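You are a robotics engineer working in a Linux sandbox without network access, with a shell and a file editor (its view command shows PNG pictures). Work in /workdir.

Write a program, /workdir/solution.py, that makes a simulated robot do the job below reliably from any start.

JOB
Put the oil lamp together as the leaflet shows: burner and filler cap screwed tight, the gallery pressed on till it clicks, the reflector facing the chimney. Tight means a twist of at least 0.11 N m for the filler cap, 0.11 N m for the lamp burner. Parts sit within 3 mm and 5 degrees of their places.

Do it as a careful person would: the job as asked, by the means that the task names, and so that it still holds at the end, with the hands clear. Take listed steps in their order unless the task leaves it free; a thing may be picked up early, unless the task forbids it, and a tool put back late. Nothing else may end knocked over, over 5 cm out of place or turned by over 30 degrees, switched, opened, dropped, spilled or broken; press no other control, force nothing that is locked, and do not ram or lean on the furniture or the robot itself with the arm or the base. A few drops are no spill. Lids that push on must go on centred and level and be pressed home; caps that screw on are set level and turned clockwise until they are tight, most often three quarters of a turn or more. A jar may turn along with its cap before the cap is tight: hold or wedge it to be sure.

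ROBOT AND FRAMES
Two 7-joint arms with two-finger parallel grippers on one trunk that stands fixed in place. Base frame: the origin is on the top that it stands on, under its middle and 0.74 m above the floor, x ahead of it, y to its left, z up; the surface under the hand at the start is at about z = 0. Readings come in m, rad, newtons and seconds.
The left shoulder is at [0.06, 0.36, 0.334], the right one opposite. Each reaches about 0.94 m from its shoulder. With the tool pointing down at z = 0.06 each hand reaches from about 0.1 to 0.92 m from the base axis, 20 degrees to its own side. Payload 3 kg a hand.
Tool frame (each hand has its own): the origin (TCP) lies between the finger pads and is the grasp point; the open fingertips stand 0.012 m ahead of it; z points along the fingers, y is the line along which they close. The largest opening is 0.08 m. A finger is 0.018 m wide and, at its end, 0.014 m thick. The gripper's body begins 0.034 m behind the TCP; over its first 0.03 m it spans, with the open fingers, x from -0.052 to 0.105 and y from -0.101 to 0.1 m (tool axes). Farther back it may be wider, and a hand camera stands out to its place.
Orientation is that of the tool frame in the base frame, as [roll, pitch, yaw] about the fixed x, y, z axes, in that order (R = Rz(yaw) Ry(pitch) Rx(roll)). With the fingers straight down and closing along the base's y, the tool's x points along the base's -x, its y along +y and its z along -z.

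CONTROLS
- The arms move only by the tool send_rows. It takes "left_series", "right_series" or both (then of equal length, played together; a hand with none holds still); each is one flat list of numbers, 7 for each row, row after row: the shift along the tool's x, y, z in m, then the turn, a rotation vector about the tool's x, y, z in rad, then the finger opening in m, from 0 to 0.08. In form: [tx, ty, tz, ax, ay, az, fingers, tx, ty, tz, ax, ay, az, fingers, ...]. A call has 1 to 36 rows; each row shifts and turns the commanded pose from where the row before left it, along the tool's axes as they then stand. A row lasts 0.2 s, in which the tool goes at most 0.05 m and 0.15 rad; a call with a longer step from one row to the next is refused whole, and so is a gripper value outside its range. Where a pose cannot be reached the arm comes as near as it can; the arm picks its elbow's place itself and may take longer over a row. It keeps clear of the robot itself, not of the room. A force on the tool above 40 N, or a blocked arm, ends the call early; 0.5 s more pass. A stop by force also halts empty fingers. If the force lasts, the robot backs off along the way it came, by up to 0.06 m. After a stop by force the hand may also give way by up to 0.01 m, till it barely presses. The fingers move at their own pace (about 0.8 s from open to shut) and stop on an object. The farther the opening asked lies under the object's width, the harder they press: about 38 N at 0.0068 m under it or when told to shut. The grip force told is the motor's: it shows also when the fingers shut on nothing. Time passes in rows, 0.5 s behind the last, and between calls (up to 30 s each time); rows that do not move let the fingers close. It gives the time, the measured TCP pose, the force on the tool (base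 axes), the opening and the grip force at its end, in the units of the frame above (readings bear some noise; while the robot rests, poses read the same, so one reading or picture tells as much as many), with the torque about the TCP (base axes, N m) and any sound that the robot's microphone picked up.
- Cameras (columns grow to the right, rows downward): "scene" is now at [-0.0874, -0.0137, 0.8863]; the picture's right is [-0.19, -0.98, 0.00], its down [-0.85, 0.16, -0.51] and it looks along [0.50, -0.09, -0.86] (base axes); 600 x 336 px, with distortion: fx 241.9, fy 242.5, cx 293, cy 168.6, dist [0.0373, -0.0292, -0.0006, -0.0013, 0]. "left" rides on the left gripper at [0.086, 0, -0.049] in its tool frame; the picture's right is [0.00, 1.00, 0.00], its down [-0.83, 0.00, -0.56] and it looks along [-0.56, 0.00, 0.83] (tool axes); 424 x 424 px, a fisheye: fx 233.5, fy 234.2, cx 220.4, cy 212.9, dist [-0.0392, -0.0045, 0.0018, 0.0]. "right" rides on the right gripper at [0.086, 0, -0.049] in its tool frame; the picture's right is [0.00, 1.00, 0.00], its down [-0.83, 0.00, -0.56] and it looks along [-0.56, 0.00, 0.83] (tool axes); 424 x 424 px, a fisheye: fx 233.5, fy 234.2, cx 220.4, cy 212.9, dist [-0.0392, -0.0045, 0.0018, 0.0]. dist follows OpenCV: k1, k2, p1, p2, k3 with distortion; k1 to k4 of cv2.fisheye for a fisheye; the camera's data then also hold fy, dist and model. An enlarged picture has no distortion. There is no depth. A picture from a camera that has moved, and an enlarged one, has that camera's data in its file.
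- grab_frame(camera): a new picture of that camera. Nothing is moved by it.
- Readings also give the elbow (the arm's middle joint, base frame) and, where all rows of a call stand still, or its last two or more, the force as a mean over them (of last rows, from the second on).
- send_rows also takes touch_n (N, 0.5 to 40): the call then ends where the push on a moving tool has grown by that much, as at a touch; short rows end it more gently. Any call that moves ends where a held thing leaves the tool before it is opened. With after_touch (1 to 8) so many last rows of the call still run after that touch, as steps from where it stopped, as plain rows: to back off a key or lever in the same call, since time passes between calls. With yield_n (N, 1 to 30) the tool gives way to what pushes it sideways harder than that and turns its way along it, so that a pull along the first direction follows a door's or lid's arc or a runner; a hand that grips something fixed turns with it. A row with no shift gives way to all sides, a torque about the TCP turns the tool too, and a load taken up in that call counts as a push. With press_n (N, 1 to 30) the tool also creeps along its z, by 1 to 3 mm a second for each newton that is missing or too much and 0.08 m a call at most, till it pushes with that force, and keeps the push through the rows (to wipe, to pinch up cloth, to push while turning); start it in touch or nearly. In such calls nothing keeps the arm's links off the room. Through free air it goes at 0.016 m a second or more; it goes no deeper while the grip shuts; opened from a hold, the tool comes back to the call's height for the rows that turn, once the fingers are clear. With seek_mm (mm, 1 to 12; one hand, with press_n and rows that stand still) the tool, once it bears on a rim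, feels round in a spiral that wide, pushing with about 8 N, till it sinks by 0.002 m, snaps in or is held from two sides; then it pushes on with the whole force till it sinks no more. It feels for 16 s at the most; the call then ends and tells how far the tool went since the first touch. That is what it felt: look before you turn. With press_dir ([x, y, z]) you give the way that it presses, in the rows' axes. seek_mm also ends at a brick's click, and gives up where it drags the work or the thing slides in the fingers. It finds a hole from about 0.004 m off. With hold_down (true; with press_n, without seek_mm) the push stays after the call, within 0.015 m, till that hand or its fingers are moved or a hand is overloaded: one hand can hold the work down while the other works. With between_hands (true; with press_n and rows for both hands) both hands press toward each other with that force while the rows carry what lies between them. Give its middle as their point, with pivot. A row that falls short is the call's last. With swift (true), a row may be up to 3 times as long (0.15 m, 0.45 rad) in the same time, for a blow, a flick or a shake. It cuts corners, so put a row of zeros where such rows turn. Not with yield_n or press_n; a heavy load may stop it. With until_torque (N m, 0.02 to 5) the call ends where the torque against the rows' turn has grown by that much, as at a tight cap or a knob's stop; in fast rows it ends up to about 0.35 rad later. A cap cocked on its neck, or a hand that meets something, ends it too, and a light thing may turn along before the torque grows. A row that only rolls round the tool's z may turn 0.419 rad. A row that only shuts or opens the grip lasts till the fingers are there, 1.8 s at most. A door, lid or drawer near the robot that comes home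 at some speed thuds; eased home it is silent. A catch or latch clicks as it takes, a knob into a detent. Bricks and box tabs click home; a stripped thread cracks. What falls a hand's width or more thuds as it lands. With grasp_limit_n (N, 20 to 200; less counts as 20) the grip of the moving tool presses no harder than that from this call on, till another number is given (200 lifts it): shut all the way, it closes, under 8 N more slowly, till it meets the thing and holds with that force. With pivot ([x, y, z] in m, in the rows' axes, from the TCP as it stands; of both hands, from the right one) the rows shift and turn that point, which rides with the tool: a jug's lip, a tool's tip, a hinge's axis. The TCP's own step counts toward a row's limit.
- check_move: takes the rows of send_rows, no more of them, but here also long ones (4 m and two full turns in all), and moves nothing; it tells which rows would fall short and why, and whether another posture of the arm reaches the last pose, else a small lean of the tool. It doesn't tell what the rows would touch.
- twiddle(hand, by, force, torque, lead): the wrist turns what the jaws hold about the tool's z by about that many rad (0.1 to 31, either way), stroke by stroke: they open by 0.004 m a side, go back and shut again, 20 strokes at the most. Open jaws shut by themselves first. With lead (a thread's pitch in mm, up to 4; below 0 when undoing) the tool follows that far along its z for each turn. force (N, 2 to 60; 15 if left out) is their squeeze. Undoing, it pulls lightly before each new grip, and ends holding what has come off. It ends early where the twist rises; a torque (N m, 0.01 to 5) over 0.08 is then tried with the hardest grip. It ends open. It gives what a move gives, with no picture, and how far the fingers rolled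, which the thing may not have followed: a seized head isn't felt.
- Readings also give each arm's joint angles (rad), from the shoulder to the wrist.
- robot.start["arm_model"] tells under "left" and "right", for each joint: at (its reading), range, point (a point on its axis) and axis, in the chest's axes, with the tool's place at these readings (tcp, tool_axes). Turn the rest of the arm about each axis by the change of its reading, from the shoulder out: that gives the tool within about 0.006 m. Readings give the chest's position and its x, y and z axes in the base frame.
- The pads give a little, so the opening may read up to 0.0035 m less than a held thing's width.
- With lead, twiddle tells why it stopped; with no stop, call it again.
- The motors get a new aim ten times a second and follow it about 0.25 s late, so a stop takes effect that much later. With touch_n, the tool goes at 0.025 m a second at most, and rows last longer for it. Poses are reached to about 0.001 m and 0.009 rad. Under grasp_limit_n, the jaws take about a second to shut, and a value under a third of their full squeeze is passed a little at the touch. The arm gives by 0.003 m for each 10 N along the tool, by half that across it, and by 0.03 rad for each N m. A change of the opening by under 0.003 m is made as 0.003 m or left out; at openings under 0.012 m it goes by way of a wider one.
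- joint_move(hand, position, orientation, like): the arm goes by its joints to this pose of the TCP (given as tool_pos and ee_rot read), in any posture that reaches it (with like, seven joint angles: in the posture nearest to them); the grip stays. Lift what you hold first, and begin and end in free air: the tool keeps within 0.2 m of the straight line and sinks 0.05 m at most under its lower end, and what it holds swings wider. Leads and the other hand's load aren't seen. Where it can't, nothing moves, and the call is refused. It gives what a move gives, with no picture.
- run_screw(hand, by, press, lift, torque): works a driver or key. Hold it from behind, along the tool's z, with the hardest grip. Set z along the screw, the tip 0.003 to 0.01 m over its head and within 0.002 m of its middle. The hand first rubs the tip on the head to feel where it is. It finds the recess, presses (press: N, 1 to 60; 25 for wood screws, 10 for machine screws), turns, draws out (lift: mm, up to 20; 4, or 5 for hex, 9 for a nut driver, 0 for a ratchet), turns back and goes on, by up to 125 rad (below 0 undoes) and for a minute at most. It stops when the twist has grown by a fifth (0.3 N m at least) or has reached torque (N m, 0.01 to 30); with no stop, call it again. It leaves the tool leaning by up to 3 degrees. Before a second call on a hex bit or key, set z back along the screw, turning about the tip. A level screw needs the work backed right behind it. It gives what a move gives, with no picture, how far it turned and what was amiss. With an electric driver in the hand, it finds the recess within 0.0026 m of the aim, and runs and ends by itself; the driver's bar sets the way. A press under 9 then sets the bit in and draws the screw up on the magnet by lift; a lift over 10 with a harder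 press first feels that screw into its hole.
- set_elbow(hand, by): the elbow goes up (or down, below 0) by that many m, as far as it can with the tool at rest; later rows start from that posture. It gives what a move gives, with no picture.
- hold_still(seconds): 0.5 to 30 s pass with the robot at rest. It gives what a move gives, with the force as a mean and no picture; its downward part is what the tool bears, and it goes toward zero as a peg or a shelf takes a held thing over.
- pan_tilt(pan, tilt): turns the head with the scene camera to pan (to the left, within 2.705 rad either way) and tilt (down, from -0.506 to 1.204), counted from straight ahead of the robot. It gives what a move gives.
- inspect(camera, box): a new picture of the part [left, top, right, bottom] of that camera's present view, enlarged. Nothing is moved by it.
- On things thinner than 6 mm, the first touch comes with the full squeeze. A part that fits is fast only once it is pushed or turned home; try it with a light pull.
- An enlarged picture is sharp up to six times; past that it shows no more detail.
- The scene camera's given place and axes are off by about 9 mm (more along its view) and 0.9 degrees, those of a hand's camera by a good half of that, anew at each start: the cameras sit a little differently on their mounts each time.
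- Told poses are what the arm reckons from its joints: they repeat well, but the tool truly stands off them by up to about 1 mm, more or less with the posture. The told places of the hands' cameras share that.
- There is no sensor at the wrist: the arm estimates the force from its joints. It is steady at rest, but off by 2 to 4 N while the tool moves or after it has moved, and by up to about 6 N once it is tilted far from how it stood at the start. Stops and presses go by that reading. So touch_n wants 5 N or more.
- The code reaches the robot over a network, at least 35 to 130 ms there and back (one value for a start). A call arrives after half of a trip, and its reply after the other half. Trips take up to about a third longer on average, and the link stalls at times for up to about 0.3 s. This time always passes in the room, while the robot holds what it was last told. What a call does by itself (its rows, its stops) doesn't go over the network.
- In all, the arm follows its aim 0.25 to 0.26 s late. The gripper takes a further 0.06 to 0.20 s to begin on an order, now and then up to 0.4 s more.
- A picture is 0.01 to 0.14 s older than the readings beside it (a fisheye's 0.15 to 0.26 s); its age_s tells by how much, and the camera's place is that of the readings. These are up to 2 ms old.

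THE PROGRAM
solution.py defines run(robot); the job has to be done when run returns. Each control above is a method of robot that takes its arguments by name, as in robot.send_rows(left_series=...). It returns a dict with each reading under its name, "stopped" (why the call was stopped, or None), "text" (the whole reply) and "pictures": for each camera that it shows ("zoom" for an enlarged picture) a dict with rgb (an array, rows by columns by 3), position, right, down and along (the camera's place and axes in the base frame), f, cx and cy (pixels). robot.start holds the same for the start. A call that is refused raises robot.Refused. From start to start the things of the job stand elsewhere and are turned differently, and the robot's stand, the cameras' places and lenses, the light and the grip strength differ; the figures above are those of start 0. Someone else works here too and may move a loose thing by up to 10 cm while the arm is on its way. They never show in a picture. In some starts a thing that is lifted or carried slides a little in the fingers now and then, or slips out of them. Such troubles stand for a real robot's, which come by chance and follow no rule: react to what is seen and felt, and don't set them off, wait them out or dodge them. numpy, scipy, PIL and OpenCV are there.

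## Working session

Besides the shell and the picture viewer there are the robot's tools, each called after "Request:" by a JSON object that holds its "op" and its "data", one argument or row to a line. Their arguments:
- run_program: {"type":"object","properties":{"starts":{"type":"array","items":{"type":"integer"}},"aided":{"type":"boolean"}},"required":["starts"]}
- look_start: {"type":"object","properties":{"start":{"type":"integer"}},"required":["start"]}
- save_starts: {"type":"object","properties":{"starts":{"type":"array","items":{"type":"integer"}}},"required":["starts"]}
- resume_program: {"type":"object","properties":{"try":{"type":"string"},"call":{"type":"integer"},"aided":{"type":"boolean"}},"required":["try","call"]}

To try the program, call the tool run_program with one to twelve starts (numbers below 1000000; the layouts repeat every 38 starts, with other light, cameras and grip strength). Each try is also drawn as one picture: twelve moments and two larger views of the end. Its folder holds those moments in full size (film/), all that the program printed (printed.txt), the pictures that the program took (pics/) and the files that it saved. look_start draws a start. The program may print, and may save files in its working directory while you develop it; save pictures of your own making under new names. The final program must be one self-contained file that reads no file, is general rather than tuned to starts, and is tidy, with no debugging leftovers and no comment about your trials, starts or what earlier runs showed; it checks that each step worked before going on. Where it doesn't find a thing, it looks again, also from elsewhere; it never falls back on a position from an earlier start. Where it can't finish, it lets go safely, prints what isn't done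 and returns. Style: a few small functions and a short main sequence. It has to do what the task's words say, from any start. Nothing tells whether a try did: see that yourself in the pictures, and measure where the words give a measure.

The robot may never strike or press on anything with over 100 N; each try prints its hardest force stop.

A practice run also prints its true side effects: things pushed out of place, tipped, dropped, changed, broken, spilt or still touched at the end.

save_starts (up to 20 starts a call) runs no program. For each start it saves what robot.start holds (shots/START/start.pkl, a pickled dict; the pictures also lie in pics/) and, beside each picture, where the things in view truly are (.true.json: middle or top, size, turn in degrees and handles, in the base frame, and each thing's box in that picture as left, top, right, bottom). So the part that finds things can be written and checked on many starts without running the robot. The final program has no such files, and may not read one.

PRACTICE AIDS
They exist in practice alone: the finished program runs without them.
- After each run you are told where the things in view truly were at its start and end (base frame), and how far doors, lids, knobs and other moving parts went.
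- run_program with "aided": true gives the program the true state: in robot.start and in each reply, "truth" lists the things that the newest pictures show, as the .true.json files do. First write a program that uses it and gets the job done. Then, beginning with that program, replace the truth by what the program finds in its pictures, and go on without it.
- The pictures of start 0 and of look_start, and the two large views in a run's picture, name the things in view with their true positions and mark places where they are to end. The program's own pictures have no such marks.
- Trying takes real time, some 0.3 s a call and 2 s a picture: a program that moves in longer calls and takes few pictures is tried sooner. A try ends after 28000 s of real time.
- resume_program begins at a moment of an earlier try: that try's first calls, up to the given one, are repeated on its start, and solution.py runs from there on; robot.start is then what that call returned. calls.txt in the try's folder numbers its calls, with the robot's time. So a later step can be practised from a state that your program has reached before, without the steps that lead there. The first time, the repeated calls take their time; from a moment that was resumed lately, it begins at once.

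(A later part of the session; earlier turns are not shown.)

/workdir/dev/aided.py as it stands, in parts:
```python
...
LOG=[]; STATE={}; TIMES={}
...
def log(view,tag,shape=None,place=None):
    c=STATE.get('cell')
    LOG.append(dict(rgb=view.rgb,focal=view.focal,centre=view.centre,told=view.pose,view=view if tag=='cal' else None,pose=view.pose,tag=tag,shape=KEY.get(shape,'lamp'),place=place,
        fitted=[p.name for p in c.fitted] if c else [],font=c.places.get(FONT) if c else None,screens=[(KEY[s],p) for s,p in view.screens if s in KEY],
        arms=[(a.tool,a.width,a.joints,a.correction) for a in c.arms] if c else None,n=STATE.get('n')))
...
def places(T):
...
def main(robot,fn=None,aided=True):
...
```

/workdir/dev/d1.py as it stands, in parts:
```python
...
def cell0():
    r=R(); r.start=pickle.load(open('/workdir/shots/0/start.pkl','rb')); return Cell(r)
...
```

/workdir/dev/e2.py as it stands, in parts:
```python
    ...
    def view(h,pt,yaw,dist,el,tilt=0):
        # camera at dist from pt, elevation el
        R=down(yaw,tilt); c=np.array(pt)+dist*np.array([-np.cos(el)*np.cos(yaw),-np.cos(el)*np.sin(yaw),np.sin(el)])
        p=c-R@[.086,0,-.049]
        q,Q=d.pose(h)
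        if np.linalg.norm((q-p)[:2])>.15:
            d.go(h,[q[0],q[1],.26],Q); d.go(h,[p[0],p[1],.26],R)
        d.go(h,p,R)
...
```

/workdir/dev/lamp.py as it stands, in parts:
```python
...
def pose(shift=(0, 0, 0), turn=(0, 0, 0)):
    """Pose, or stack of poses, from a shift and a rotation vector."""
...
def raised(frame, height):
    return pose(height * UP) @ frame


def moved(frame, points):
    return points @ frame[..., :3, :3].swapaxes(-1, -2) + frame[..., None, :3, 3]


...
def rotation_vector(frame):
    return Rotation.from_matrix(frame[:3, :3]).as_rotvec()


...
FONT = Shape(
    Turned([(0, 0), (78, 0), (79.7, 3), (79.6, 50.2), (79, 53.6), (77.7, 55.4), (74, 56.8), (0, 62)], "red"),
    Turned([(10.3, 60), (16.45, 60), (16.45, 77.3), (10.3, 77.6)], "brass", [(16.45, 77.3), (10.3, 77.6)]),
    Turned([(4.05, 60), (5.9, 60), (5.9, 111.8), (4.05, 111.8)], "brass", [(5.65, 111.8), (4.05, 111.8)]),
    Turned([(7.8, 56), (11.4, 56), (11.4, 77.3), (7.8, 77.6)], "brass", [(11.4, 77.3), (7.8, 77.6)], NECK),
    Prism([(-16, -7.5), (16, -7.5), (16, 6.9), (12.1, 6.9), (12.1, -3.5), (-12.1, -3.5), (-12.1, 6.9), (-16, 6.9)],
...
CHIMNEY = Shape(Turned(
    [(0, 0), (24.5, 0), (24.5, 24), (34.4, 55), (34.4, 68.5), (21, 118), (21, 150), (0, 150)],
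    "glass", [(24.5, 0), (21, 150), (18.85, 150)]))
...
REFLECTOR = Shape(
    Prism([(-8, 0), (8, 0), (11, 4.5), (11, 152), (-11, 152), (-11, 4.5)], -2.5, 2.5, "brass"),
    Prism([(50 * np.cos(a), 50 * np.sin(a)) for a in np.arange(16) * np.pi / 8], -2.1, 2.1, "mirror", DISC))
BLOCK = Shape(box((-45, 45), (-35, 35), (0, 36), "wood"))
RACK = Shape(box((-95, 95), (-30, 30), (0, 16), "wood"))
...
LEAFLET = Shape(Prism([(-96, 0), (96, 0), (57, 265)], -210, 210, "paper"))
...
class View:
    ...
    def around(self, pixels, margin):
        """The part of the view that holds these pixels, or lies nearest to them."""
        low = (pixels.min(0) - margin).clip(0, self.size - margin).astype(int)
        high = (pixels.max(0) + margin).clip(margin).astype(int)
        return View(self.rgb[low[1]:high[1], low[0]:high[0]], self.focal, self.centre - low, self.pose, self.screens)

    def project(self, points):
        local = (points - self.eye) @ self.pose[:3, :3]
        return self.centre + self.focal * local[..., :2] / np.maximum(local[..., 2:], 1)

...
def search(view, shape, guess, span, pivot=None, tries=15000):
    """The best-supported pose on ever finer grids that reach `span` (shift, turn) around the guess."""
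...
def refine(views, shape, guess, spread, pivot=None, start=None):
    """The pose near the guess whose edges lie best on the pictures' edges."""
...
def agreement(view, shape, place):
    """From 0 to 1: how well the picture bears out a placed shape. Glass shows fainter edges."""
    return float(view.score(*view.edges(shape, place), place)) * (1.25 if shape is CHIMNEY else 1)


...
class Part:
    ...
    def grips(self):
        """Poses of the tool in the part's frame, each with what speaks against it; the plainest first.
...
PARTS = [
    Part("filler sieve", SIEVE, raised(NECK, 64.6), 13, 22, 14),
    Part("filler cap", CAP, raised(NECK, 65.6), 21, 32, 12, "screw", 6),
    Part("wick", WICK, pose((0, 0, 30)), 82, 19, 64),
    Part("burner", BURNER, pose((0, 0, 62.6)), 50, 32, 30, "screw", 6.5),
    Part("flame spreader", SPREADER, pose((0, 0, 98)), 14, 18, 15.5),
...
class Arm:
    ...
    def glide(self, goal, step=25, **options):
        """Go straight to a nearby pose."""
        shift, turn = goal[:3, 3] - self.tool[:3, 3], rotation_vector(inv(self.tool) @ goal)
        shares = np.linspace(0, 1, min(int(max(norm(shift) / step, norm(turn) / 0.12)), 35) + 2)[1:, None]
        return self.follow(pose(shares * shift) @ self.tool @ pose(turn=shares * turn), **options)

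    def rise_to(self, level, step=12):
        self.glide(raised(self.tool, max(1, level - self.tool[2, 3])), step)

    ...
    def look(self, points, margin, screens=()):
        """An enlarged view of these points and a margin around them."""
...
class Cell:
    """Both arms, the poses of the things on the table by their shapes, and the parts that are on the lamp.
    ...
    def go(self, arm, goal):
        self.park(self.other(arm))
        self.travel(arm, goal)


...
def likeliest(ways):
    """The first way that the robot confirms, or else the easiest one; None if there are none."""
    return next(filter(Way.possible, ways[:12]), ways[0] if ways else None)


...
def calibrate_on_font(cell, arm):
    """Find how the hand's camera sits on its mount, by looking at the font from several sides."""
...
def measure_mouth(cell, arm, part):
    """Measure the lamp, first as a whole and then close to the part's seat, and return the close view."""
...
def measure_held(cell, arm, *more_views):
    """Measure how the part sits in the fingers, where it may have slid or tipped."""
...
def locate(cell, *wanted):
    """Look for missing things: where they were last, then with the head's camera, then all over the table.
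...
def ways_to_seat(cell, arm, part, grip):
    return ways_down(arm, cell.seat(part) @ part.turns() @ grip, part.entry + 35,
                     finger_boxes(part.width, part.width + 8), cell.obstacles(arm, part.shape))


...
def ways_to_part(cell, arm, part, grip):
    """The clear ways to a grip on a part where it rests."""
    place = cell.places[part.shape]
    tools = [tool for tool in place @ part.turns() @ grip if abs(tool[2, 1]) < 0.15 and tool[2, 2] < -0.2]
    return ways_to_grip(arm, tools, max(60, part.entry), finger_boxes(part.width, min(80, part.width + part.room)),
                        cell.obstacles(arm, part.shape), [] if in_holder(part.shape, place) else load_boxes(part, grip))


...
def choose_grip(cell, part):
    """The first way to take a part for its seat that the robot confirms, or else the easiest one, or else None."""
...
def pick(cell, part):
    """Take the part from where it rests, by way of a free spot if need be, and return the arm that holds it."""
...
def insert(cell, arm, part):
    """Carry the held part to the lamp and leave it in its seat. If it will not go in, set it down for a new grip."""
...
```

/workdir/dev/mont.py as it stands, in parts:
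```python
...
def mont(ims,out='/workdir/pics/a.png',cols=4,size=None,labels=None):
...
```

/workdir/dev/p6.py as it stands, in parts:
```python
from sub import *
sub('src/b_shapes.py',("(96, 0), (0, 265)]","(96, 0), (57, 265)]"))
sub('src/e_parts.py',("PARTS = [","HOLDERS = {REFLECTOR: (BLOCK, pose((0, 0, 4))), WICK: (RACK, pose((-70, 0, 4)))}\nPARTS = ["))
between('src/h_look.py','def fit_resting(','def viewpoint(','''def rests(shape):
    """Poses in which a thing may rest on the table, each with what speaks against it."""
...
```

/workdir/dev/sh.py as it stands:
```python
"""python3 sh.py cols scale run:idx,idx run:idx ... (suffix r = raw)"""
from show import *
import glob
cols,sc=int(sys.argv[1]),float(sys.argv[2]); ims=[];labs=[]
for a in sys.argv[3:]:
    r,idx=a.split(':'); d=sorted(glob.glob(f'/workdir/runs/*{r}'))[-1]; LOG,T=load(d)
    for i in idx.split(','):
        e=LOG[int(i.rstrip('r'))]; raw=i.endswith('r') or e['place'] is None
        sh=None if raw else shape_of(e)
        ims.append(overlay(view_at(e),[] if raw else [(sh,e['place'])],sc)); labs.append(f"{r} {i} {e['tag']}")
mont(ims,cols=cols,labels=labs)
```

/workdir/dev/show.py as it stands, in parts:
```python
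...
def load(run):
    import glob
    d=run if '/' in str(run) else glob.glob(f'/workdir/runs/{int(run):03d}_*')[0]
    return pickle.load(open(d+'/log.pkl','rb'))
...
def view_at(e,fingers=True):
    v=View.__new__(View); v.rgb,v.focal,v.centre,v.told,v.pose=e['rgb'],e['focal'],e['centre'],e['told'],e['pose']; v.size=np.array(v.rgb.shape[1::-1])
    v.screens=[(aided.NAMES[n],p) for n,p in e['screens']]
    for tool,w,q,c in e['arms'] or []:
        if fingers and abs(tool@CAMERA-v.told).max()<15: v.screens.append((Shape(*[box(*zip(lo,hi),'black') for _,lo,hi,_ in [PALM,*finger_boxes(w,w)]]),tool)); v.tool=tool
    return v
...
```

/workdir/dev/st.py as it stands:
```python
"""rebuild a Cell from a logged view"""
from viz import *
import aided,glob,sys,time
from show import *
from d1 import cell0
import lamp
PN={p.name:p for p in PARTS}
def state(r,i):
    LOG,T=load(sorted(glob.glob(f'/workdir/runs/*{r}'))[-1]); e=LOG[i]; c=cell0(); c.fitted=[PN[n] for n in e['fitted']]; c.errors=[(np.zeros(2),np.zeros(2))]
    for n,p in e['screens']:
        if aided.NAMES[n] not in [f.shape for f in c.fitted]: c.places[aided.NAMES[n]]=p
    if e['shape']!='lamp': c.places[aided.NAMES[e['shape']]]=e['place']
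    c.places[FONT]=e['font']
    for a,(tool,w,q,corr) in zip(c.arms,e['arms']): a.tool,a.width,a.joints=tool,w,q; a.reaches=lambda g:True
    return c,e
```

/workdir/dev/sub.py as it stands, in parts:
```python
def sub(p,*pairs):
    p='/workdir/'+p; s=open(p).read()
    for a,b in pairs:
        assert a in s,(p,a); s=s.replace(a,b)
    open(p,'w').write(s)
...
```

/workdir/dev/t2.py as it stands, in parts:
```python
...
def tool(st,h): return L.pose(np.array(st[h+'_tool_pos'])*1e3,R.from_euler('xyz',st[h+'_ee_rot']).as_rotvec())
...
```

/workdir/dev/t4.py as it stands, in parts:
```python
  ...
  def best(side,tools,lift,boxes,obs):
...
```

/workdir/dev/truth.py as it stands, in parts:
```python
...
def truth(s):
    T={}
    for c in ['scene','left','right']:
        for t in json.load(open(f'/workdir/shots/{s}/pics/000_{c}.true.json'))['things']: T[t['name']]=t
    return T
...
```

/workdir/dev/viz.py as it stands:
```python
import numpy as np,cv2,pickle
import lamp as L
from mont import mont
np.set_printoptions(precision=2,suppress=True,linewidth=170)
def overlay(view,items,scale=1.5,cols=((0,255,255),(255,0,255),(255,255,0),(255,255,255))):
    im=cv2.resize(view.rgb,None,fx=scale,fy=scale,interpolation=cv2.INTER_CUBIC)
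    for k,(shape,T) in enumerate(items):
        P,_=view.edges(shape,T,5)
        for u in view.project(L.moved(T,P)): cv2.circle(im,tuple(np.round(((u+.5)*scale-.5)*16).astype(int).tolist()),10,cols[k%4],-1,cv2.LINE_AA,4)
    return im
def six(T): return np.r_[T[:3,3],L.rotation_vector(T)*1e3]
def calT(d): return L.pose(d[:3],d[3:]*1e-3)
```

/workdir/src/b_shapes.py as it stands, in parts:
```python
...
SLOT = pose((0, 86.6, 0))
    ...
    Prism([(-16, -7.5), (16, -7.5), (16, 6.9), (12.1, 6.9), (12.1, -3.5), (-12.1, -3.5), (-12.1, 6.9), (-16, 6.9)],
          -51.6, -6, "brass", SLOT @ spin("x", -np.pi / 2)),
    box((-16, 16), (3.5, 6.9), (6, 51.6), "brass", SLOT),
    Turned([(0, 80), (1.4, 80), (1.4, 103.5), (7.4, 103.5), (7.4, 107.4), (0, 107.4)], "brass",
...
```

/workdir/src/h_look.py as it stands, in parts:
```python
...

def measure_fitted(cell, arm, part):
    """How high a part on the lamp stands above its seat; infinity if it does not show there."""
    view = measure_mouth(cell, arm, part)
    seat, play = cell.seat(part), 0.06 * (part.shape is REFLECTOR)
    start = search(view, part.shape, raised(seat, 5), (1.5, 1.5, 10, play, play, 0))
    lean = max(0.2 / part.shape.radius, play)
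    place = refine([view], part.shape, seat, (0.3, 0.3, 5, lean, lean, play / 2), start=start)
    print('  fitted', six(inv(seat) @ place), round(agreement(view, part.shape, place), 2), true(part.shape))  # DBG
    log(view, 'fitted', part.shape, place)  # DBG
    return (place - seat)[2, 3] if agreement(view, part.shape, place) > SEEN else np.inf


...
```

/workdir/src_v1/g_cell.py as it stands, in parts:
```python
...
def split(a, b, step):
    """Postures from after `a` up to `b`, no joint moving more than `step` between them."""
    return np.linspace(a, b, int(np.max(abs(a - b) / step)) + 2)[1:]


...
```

```bash
cd /workdir/dev; cat > w2.py <<'E'
"""reflector: camera-down against camera-up grips"""
import aided,truth,sys,time,pickle
from aided import *
class R:
    class Refused(Exception): pass
for s in range(38):
    r=R(); r.start=pickle.load(open(f'/workdir/shots/{s}/start.pkl','rb')); c=Cell(r); W=places(truth.truth(s)); c.errors=[(np.zeros(2),np.zeros(2))]
    for sh in (FONT,BLOCK,RACK,LEAFLET,REFLECTOR):
        if sh in W: c.places[sh]=W[sh]
    c.fitted=PARTS[:-1]; p=PARTS[-1]; best={}
    if REFLECTOR not in W: continue
    for pen,grip in p.grips():
        for a in c.arms:
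            t=ways_to_part(c,a,p,grip); u=t and ways_to_seat(c,a,p,grip)
            if u:
                lean=round(np.arcsin(grip[2,0]),2); best[lean]=min(best.get(lean,99),t[0].cost+u[0].cost)
    print(s,' '.join(f'{k:+.2f}:{v:.1f}' for k,v in sorted(best.items())))
E
python3 w2.py
```

```text
0 -1.20:1.1 -1.05:1.5 -0.90:2.2 -0.75:3.9 +0.75:3.7 +0.90:2.0 +1.05:1.3 +1.20:0.9
1 -1.05:3.1 -0.90:3.8 -0.75:4.3 +0.75:3.5 +0.90:2.8 +1.05:2.8
2 -0.90:2.9 -0.75:6.0 +0.75:1.6 +0.90:1.2
3 -1.20:0.9 -1.05:1.0 -0.90:1.4 -0.75:2.6 +0.75:1.4 +0.90:0.4 +1.05:0.3 +1.20:0.7
4 -1.20:1.8 -0.90:1.7 -0.75:2.7 +0.75:2.3 +0.90:1.6 +1.20:1.5
5 -1.20:3.4 -1.05:1.6 -0.90:1.8 -0.75:2.9 +0.75:1.5 +0.90:0.6 +1.05:0.5 +1.20:1.1
6 -1.20:2.6 -1.05:2.8 -0.90:2.7 -0.75:4.0 +0.75:1.5 +0.90:0.6 +1.05:2.3 +1.20:3.0
7 -0.90:6.2 -0.75:4.7 +0.75:3.1 +0.90:6.0
8 -1.20:0.9 -1.05:0.8 -0.90:1.0 -0.75:1.9 +0.75:1.8 +0.90:0.9 +1.05:0.7 +1.20:0.8
9 -1.20:2.3 -1.05:2.1 -0.90:2.4 -0.75:2.5 +0.75:1.6 +0.90:2.0 +1.05:0.5 +1.20:1.5
10 -0.75:6.5 +0.75:2.5
11 -1.20:1.8 -1.05:2.1 -0.90:3.1 -0.75:2.8 +0.75:1.6 +0.90:3.8 +1.05:0.3 +1.20:0.3
12 -1.20:5.0 -1.05:4.9 -0.90:4.9 -0.75:5.9 +0.75:2.5 +0.90:4.7 +1.05:4.8 +1.20:4.9
13 -0.90:1.6 -0.75:2.0 +0.75:1.7 +0.90:1.3
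14 -1.20:2.3 -1.05:2.2 -0.90:1.8 -0.75:2.6 +0.75:2.2 +0.90:1.6 +1.05:2.2 +1.20:2.4
15 -1.20:1.2 -1.05:1.3 -0.90:0.8 -0.75:1.8 +0.75:1.5 +0.90:0.5 +1.05:1.1 +1.20:1.1
16 -1.20:4.3 -1.05:3.6 -0.90:3.2 -0.75:3.5 +0.75:3.8 +0.90:2.3 +1.05:2.9 +1.20:3.7
17 -1.20:0.7 -1.05:0.8 -0.90:1.0 -0.75:2.1 +0.75:1.4 +0.90:0.4 +1.05:0.2 +1.20:0.2
18 -1.20:1.0 -1.05:1.0 -0.90:1.1 -0.75:1.9 +0.75:1.6 +0.90:0.9 +1.05:0.9 +1.20:0.9
19 -1.20:1.2 -1.05:0.9 -0.90:1.1 -0.75:2.0 +0.75:1.4 +0.90:0.4 +1.05:0.3 +1.20:0.4
20 -1.20:0.6 -1.05:0.7 -0.90:0.9 +0.90:0.7 +1.05:0.5 +1.20:0.4
21 -1.20:1.3 -1.05:1.2 -0.90:1.1 -0.75:1.8 +0.75:1.7 +0.90:0.6 +1.05:0.4 +1.20:0.5
22 -1.05:3.6 -0.90:4.0 -0.75:5.6 +0.75:4.7 +0.90:3.5 +1.05:3.7
23 -1.05:1.2 -0.90:1.4 -0.75:2.8 +0.75:2.6 +0.90:1.2 +1.05:1.1
24 -0.90:3.3 -0.75:3.3 +0.75:1.7 +0.90:2.6
25 -1.20:5.7 -1.05:3.2 -0.90:2.2 -0.75:3.2 +0.75:1.5 +0.90:0.6 +1.05:2.1 +1.20:5.7
26 -1.20:2.1 -1.05:2.3 -0.90:2.2 -0.75:2.0 +0.75:1.8 +0.90:2.0 +1.05:0.7 +1.20:0.7
27 -1.05:7.6 -0.90:4.1 -0.75:5.4 +0.75:5.2 +0.90:2.0 +1.05:5.6
28 -1.20:1.2 -1.05:0.9 -0.90:1.1 -0.75:2.1 +0.75:1.3 +0.90:0.4 +1.05:0.2 +1.20:0.3
29 -1.20:1.2 -1.05:0.9 -0.90:0.9 -0.75:1.7 +0.75:2.4 +0.90:0.8 +1.05:0.5 +1.20:0.4
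30 -1.20:2.6 -1.05:2.9 -0.90:3.0 -0.75:4.4 +0.75:1.7 +0.90:2.4 +1.05:2.7 +1.20:2.3
31 -1.20:1.0 -1.05:1.3 -0.90:1.5 -0.75:2.2 +0.75:2.1 +0.90:1.3 +1.05:1.1 +1.20:0.8
32 -1.20:0.8 -1.05:0.9 -0.90:1.3 -0.75:2.0 +0.75:1.7 +0.90:1.0 +1.05:0.6 +1.20:0.5
33 -1.20:4.4 -1.05:5.1 -0.90:6.2 -0.75:6.5 +0.75:2.3 +0.90:5.6 +1.05:5.0 +1.20:4.5
34 -1.20:2.3 -1.05:1.2 -0.90:1.6 -0.75:3.4 +0.75:1.6 +0.90:0.5 +1.05:0.5 +1.20:6.4
35 -1.05:1.8 -0.90:2.2 -0.75:3.3 +0.75:1.9 +0.90:1.1 +1.05:0.8
36 -1.20:4.3 -1.05:4.1 -0.90:4.7 -0.75:2.5 +0.75:2.5 +0.90:2.7 +1.05:3.1 +1.20:2.9
37 -1.20:1.0 -1.05:1.1 -0.90:1.2 -0.75:2.1 +0.75:1.9 +0.90:1.0 +1.05:1.0 +1.20:1.0
```

```bash
cd /workdir/dev; cat > x5.py <<'E'
"""practice only: how exactly can the reflector's tip be placed"""
import sys; sys.path.insert(0,'/workdir/dev')
import aided; from aided import *
def body(robot):
    cell=Cell(robot); part=PARTS[-1]
    for a in cell.arms: a.rise_to(400,step=40)
    locate(cell,FONT,REFLECTOR)
    g=part.grips(); part.grips=lambda:[x for x in g if x[1][2,0]<0]
    for s in (CHIMNEY,): cell.places.pop(s,0) if 0 else 0
    way=choose_grip(cell,part); calibrate_on_font(cell,way.arm); arm=way.arm; cell.arms=cell.arms
    other=cell.other(arm); other.failures.append(np.zeros(7)); other.doubt=lambda j:np.full(np.shape(j)[:-1],7.)[()]
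    arm=pick(cell,part); way=likeliest(ways_to_seat(cell,arm,part,inv(arm.grip))); cell.go(arm,way.hover); measure_held(cell,arm)
    seat=cell.seat(part); err=lambda p:(inv(p)@arm.tool@arm.grip)[:3,3]
    rng=np.random.default_rng(0)
    for k in range(4):
        off=(seat@pose((rng.uniform(-6,6),16,0)))
        arm.glide(raised(off,38)@inv(arm.grip)@pose((0,0,-8))); v=measure_mouth(cell,arm,part); log(v,'tip',REFLECTOR,arm.tool@arm.grip); measure_held(cell,arm,v)
        goal=raised(cell.seat(part),60)
        for i in range(4):
            arm.glide(goal@inv(arm.grip)); before=err(goal) if 0 else 0
            arm.look(goal[:3,3],40); print('  aim',k,i,err(goal),rotation_vector(inv(goal)@arm.tool@arm.grip)*1e3)
        for i in range(3):
            arm.glide(raised(arm.tool,-6),step=3,touch_n=8); arm.look(goal[:3,3],40); print('  sink',err(goal))
    insert(cell,arm,part)
def run(robot): aided.main(robot,body,aided=False)
E
cp x5.py ../solution.py
```

```text
(no output)
```

Request:
{"op": "run_program", "data": {
  "starts": [224,226],
  "aided": true
}}

```text
start 224: the program ran to its end; ended at 191 s after 180 calls; force stops 0; side effects: none; picture: runs/034_start224/film.png
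truly, at the start (base frame, m): oil lamp font middle [0.368, -0.011, 0.056], turned -116.0 degrees; filler sieve middle [0.083, 0.192, 0.011], turned -87.0 degrees; round wick middle [0.346, 0.301, 0.045], turned -115.0 degrees; flame spreader middle [0.427, 0.304, 0.014], turned 46.0 degrees; glass chimney middle [0.232, -0.35, 0.075], turned 51.0 degrees; lamp reflector middle [0.385, -0.255, 0.097], turned -116.0 degrees; filler cap middle [0.16, -0.125, 0.013], turned 12.0 degrees; lamp burner middle [0.121, 0.093, 0.022], turned -10.0 degrees; chimney gallery middle [0.143, -0.224, 0.013], turned 66.0 degrees; lamp leaflet middle [0.648, -0.004, 0.133], turned -80.0 degrees; slotted block middle [0.387, -0.256, 0.018], turned -116.0 degrees; lamp parts rack middle [0.316, 0.238, 0.008], turned -115.0 degrees
truly, at the end (base frame, m): oil lamp font middle [0.368, -0.011, 0.056], turned -116.0 degrees; filler sieve middle [0.083, 0.192, 0.011], turned -87.0 degrees; round wick middle [0.346, 0.301, 0.045], turned -115.0 degrees; flame spreader middle [0.427, 0.304, 0.014], turned 46.0 degrees; glass chimney middle [0.232, -0.35, 0.075], turned 51.0 degrees; lamp reflector middle [0.433, -0.053, 0.111], turned -120.0 degrees; filler cap middle [0.16, -0.125, 0.013], turned 12.0 degrees; lamp burner middle [0.121, 0.093, 0.022], turned -10.0 degrees; chimney gallery middle [0.143, -0.224, 0.013], turned 66.0 degrees; lamp leaflet middle [0.648, -0.004, 0.133], turned -80.0 degrees; slotted block middle [0.388, -0.256, 0.018], turned -115.0 degrees; lamp parts rack middle [0.316, 0.238, 0.008], turned -115.0 degrees
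real 684 cpu 59 calls 180

start 226: the program ran to its end; ended at 196 s after 181 calls; force stops 0; side effects: none; picture: runs/034_start226/film.png
truly, at the start (base frame, m): oil lamp font middle [0.196, 0.099, 0.056], turned 106.0 degrees; filler sieve middle [0.503, 0.316, 0.011], turned 53.0 degrees; round wick middle [0.367, 0.294, 0.045], turned -79.0 degrees; flame spreader middle [0.319, -0.144, 0.014], turned -102.0 degrees; glass chimney middle [0.252, -0.366, 0.075], turned -164.0 degrees; lamp reflector middle [0.315, -0.229, 0.097], turned -65.0 degrees; filler cap middle [0.325, 0.382, 0.013], turned 158.0 degrees; lamp burner middle [0.182, 0.352, 0.022], turned 8.0 degrees; chimney gallery middle [0.284, -0.067, 0.013], turned -33.0 degrees; lamp leaflet middle [0.645, -0.072, 0.133], turned -81.0 degrees; slotted block middle [0.318, -0.228, 0.018], turned -65.0 degrees; lamp parts rack middle [0.38, 0.226, 0.008], turned -79.0 degrees
truly, at the end (base frame, m): oil lamp font middle [0.196, 0.099, 0.056], turned 106.0 degrees; filler sieve middle [0.503, 0.316, 0.011], turned 53.0 degrees; round wick middle [0.367, 0.294, 0.045], turned -79.0 degrees; flame spreader middle [0.319, -0.144, 0.014], turned -102.0 degrees; glass chimney middle [0.252, -0.366, 0.075], turned -164.0 degrees; lamp reflector middle [0.121, 0.086, 0.111], turned 106.0 degrees; filler cap middle [0.325, 0.382, 0.013], turned 158.0 degrees; lamp burner middle [0.182, 0.352, 0.022], turned 8.0 degrees; chimney gallery middle [0.284, -0.067, 0.013], turned -33.0 degrees; lamp parts rack middle [0.38, 0.226, 0.008], turned -79.0 degrees; slotted block middle [0.318, -0.228, 0.018], turned -65.0 degrees
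real 724 cpu 58 calls 181
```

```bash
cd /workdir; for s in 224 226; do grep -E 'aim|sink|over|  in |seek|down|^reflector' runs/034_start$s/out.txt | cut -c1-90; done; cd dev; python3 show.py /workdir/runs/034_start226 | tr ' ' '\n' | grep tip | tr '\n' ' '; python3 show.py /workdir/runs/034_start224 | tr ' ' '\n' | grep tip | tr '\n' ' '
```

```text
reflector left cost 0.49 tilt 0.9 0.9 22 4 [ 0.  0. 60.] [-0.13  0.87  1.19  2.05  0.18  0
  aim 0 0 [-0.66 -0.06 -0.71] [-2.61 -1.1  -2.42]
  aim 0 1 [-0.06  1.05  0.65] [ 5.42  2.75 -2.17]
  aim 0 2 [-0.35 -0.3   0.28] [-2.8  -0.28  6.7 ]
  aim 0 3 [ 0.17 -0.69 -1.08] [-2.72  0.2  -2.31]
  sink [ 0.34 -0.93 -6.52]
  sink [  0.43  -0.75 -12.48]
  sink [ -0.5   -1.06 -18.92]
  aim 1 0 [-0.27 -0.72 -0.5 ] [-1.69  2.78  3.17]
  aim 1 1 [0.86 0.11 0.81] [ 2.17 -4.34 -4.83]
  aim 1 2 [-0.68 -0.44  0.42] [-1.81  4.27  3.71]
  aim 1 3 [0.77 1.03 0.21] [ 2.16 -2.8  -4.97]
  sink [ 0.94  1.11 -5.9 ]
  sink [  0.08   0.64 -11.96]
  sink [ -0.01   0.8  -18.46]
  aim 2 0 [-0.59 -0.31 -0.76] [-2.19  5.92  4.37]
  aim 2 1 [0.3  0.03 0.11] [ 1.98 -0.96 -4.18]
  aim 2 2 [ 0.63 -0.05 -0.14] [-4.15 -2.44  2.32]
  aim 2 3 [-0.38 -0.56  0.64] [-4.07 -2.2   2.02]
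  sink [-0.89  0.6  -6.  ]
  sink [ -0.97   0.77 -11.79]
  sink [ -0.82   0.78 -17.57]
  aim 3 0 [-0.33  0.76 -0.98] [ 3.22  3.2  -0.33]
  aim 3 1 [ 0.15 -0.12  0.18] [-4.44  0.07 -0.16]
  aim 3 2 [-0.81 -0.49  0.36] [-4.47  0.19 -0.28]
  aim 3 3 [ 0.97  0.73 -0.24] [ 7.44 -3.35 -0.39]
  sink [ 1.12  0.9  -5.93]
  sink [  0.68   0.76 -11.67]
  sink [  0.74   0.61 -17.2 ]
  over [-0.91  0.85 37.76]
  in 173 [-0.64  0.99 35.02] [2.  0.5 1.5] True
  seek 174 [ 0.15 -0.38  0.67] [ 1.9 -1.  -0.3] it sank and bears ag
  down [ 0.53 -0.32  0.46]
reflector left cost 0.72 tilt 0.75 0.75 22 4 [ 0.  0. 60.] [ 1.45  0.23 -0.22  2.44  0.2  
  aim 0 0 [-1.22  0.31 -0.09] [0.3  1.96 1.02]
  aim 0 1 [-0.02  0.01 -0.24] [0.52 1.55 1.14]
  aim 0 2 [ 1.14 -0.54 -0.59] [-2.35 -6.14  1.03]
  aim 0 3 [-0.33 -0.17  0.09] [0.01 2.88 0.83]
  sink [-0.86  0.15 -5.29]
  sink [ -0.72   0.77 -11.93]
  sink [ -0.78   0.53 -17.93]
  aim 1 0 [-0.27  0.45 -0.05] [ 1.25  4.89 -1.78]
  aim 1 1 [ 0.29  0.17 -0.23] [-1.3  -2.63 -1.52]
  aim 1 2 [ 0.27 -0.24 -0.03] [-1.3  -2.63 -1.52]
  aim 1 3 [-1.01 -0.02  0.29] [ 1.04  6.13 -1.67]
  sink [-0.68  0.05 -5.83]
  sink [ -0.52  -0.06 -11.7 ]
  sink [ -0.66   0.01 -18.16]
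  aim 2 0 [-0.83 -1.01 -0.05] [-1.74 -0.85 -4.68]
  aim 2 1 [ 0.66  1.08 -0.41] [ 6.51 -2.48  4.28]
  aim 2 2 [ 0.07 -0.19  0.34] [-1.71  0.82  4.  ]
  aim 2 3 [-0.37 -0.33  0.09] [-1.95  1.18 -4.67]
  sink [-0.22 -0.28 -5.87]
  sink [ -0.28  -0.22 -11.73]
  sink [ -0.    -0.02 -18.44]
  aim 3 0 [-0.06 -0.49 -0.16] [-3.62  1.7   0.98]
  aim 3 1 [-0.06 -0.49 -0.16] [-3.57  1.7   0.98]
  aim 3 2 [-0.34  0.73  0.05] [ 4.71 -0.54  0.66]
  aim 3 3 [-0.24  0.7   0.06] [ 4.7  -0.58  0.66]
  sink [ 0.09  0.85 -5.66]
  sink [ -0.07   0.68 -12.16]
  sink [  0.22   0.55 -18.06]
  over [-0.42 -0.38 37.92]
  in 175 [-0.42 -0.38  2.  ] [2.5 0.2 0.8] False
  down [-0.71 -0.12  2.21]
21:tip/reflector@60 25:tip/reflector@86 29:tip/reflector@112 33:tip/reflector@138 21:tip/reflector@59 25:tip/reflector@85 29:tip/reflector@111 33:tip/reflector@137 
```

```bash
cd /workdir/dev; python3 sh.py 4 1.1 034_start226:21,25,29,33 034_start224:21,25,29,33
```

```text
(no output)
```

View /workdir/pics/a.png

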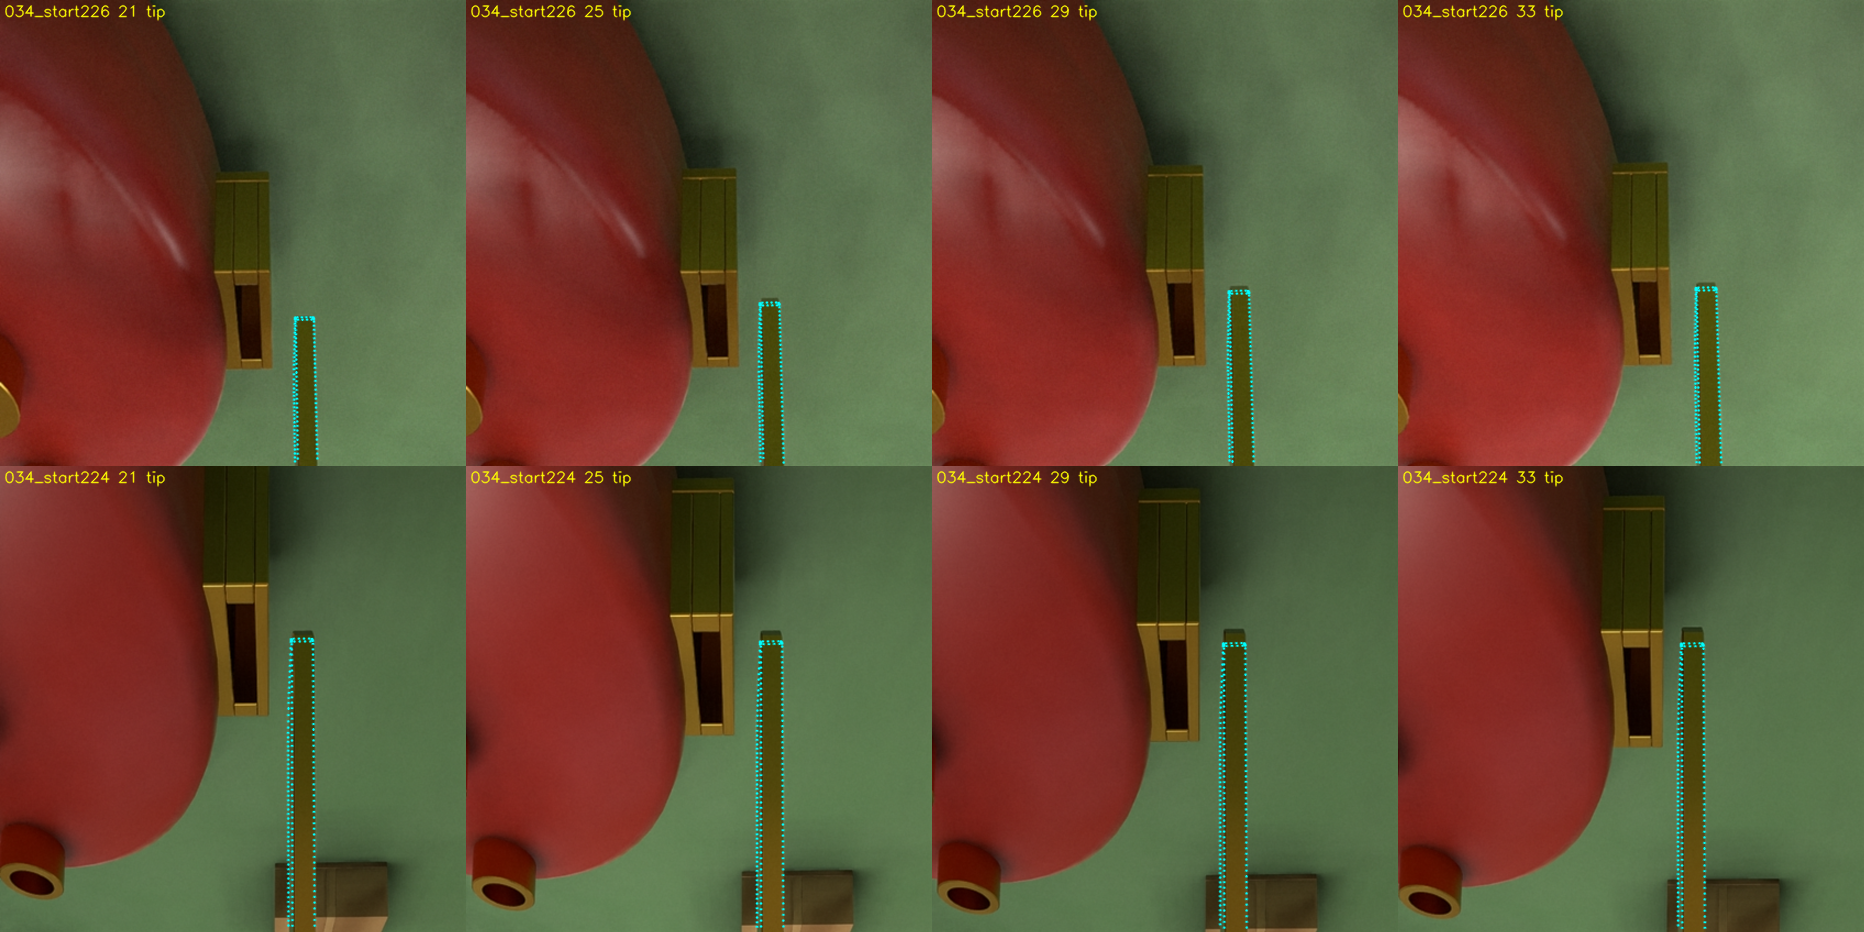

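```bash
cd /workdir/dev; cat > /tmp/e.py <<'E'
from sub import *
sub('src/h_look.py',('''def measure_fitted(''','''def measure_foot(cell, arm, view):
    """Measure the bracket's slot and the held reflector's foot by themselves, since they fit closely."""
    slot, guess = raised(cell.places[FONT] @ SLOT, 52), arm.tool @ arm.grip
    near = view.around(view.project(moved(slot, np.array([(-14, 0, 0), (14, 0, 0)]))), 40)
    cell.places[FONT] = refine([near], FONT, cell.places[FONT], (1, 1, 0.2, 0, 0, 0), slot)
    log(near, 'slot', FONT, cell.places[FONT])  # DBG
    near = view.around(view.project(moved(guess, np.array([(-8, 0, 0), (8, 0, 0)]))), 60)
    start = search(near, REFLECTOR, guess, (0, 1.5, 0, 0, 0.05, 0), arm.tool)
    arm.grip = inv(arm.tool) @ refine([near], REFLECTOR, guess, (0, 1, 0, 0, 0.02, 0), arm.tool, start)
    log(near, 'foot', REFLECTOR, arm.tool @ arm.grip)  # DBG
    print('  foot', (inv(slot) @ raised(cell.places[FONT] @ SLOT, 52))[:3, 3], (inv(guess) @ arm.tool @ arm.grip)[:3, 3], round(agreement(near, REFLECTOR, arm.tool @ arm.grip), 2))  # DBG


def measure_fitted('''))
sub('src/b_shapes.py',("-51.6, -6,","-51.6, -14,"),("(3.5, 6.9), (6, 51.6)","(3.5, 6.9), (14, 51.6)"))
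E
PYTHONPATH=.:$PYTHONPATH python3 /tmp/e.py; python3 build.py
cat > w3.py <<'E'
from st import *
ims=[];labs=[]
for a in sys.argv[1:]:
    r,idx=a.split(':'); LOG,T=load(sorted(glob.glob(f'/workdir/runs/*{r}'))[-1])
    for i in map(int,idx.split(',')):
        e=LOG[i]; v=view_at(e); c=cell0(); c.places[FONT]=e['font']; arm=c.arms[0]; arm.tool=v.tool; g=e['place'] if e['shape']!='lamp' else dict(e['screens'])['lamp reflector']; arm.grip=inv(arm.tool)@g
        aided.LOG.clear(); measure_foot(c,arm,v)
        w=v.around(v.project(moved(e['font']@SLOT,np.array([(0,6,50.)]))),85); ims.append(overlay(w,[(FONT,c.places[FONT]),(REFLECTOR,arm.tool@arm.grip)],2.6)); labs.append(a[:12]+f' {i}')
mont(ims,cols=4,labels=labs)
E
python3 w3.py 034_start226:21,33 034_start224:21,25,29,33 033_start226:173 033_start224:276
```

```text
unused ['measure_foot'] undefined [] lines 1676 long [137, 749, 784, 801, 828, 862, 1321, 1523]
  foot [ 0.26  0.22 -0.04] [-0.21 -0.18 -0.04] 0.91
  foot [ 0.16  0.25 -0.03] [-0.79 -0.08 -0.14] 0.93
  foot [ 0.33  0.05 -0.04] [-1.08  0.2  -0.21] 0.94
  foot [ 0.14  0.08 -0.04] [-1.36 -0.11 -0.27] 0.94
  foot [ 0.15  0.08 -0.03] [-1.75 -0.11 -0.34] 0.93
  foot [ 0.38  0.07 -0.03] [-2.51 -0.15 -0.49] 0.94
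  foot [0.02 1.03 0.01] [3.57 0.49 0.76] 0.84
  foot [0.11 0.18 0.02] [-0.98  0.26 -0.22] 0.88
```

View /workdir/pics/a.png

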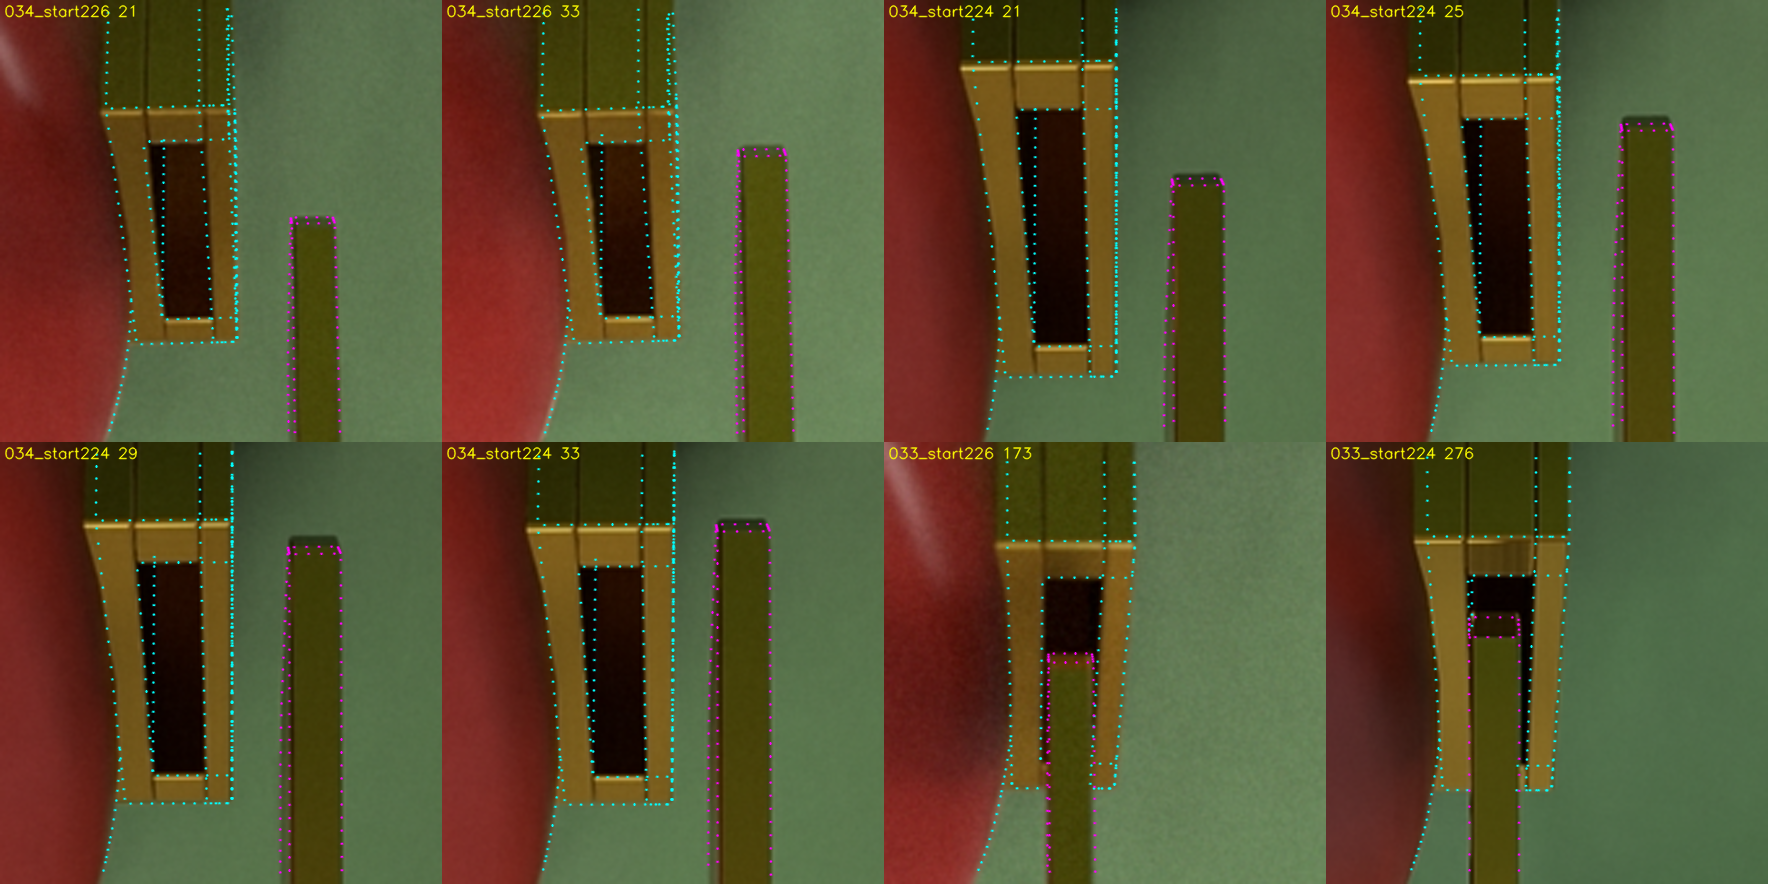

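```bash
cd /workdir/dev; cat > w4.py <<'E'
from st import *
out=[]
for d in sorted(glob.glob('/workdir/runs/02[4-7]_*')+glob.glob('/workdir/runs/03[23]_*')):
    try: LOG,T=load(d)
    except Exception: continue
    I=[i for i,e in enumerate(LOG[:-1]) if e['tag']=='close' and LOG[i+1]['tag']=='held' and LOG[i+1]['shape']=='lamp reflector']
    if not I: continue
    e=LOG[I[0]]; v=view_at(e); g=dict(e['screens'])['lamp reflector']
    if v.tool[2,0]<0: out.append(f"{d.split('/')[-1]}:{I[0]}")
print(*out)
E
A=$(python3 w4.py); echo $A; sed -i 's/mont(ims,cols=4,labels=labs)/mont(ims,cols=6 if len(ims)>8 else 4,labels=labs,size=320 if len(ims)>8 else None)/' w3.py; python3 w3.py $A
```

```text
024_start152:133 024_start163:143 024_start171:169 024_start174:129 024_start178:153 024_start189:121 027_start194:152 027_start195:158 027_start203:143 027_start204:149 027_start205:155 032_start207:212 032_start208:100 032_start210:170 032_start218:215 032_start219:163 033_start221:202 033_start222:132 033_start224:276 033_start225:179 033_start226:173
  foot [ 0.    0.22 -0.03] [-0.98 -0.03  0.23] 0.9
  foot [ 0.1   0.21 -0.02] [0.22 0.42 0.05] 0.89
  foot [0.95 0.51 0.04] [-0.08  0.03 -0.02] 0.89
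  foot [-0.42 -0.23 -0.01] [ 0.19 -0.28 -0.04] 0.82
  foot [-0.46  0.31 -0.03] [-2.05 -0.03 -0.34] 0.93
  foot [-0.09  0.46  0.02] [ 1.29 -0.38 -0.29] 0.87
  foot [-0.03  0.11 -0.01] [-1.4  -0.2   0.29] 0.86
  foot [-0.04  0.09 -0.01] [-0.15 -0.22  0.03] 0.86
  foot [ 0.2   0.03 -0.01] [ 0.74 -0.54 -0.15] 0.89
  foot [-0.01  0.01 -0.01] [-0.5  -0.41  0.1 ] 0.86
  foot [-0.03  0.02 -0.01] [ 0.35 -0.35 -0.07] 0.84
  foot [ 0.05  0.13 -0.02] [-0.29  0.12 -0.07] 0.86
  foot [ 0.12  0.07 -0.  ] [-1.69 -0.12  0.35] 0.82
  foot [-0.04  0.11 -0.  ] [ 0.3  -0.07 -0.06] 0.88
  foot [-0.1   0.07 -0.02] [-0.97 -0.31  0.22] 0.87
  foot [ 0.01  0.15 -0.01] [-0.22  0.21 -0.04] 0.86
  foot [-0.07  0.06 -0.01] [-0.29 -0.52  0.07] 0.84
  foot [-0.22  0.05  0.  ] [-0.33 -0.27  0.08] 0.84
  foot [0.11 0.18 0.02] [-0.98  0.26 -0.22] 0.88
  foot [-0.29  0.09  0.01] [-1.09 -0.44  0.25] 0.84
  foot [0.02 1.03 0.01] [3.57 0.49 0.76] 0.84
```

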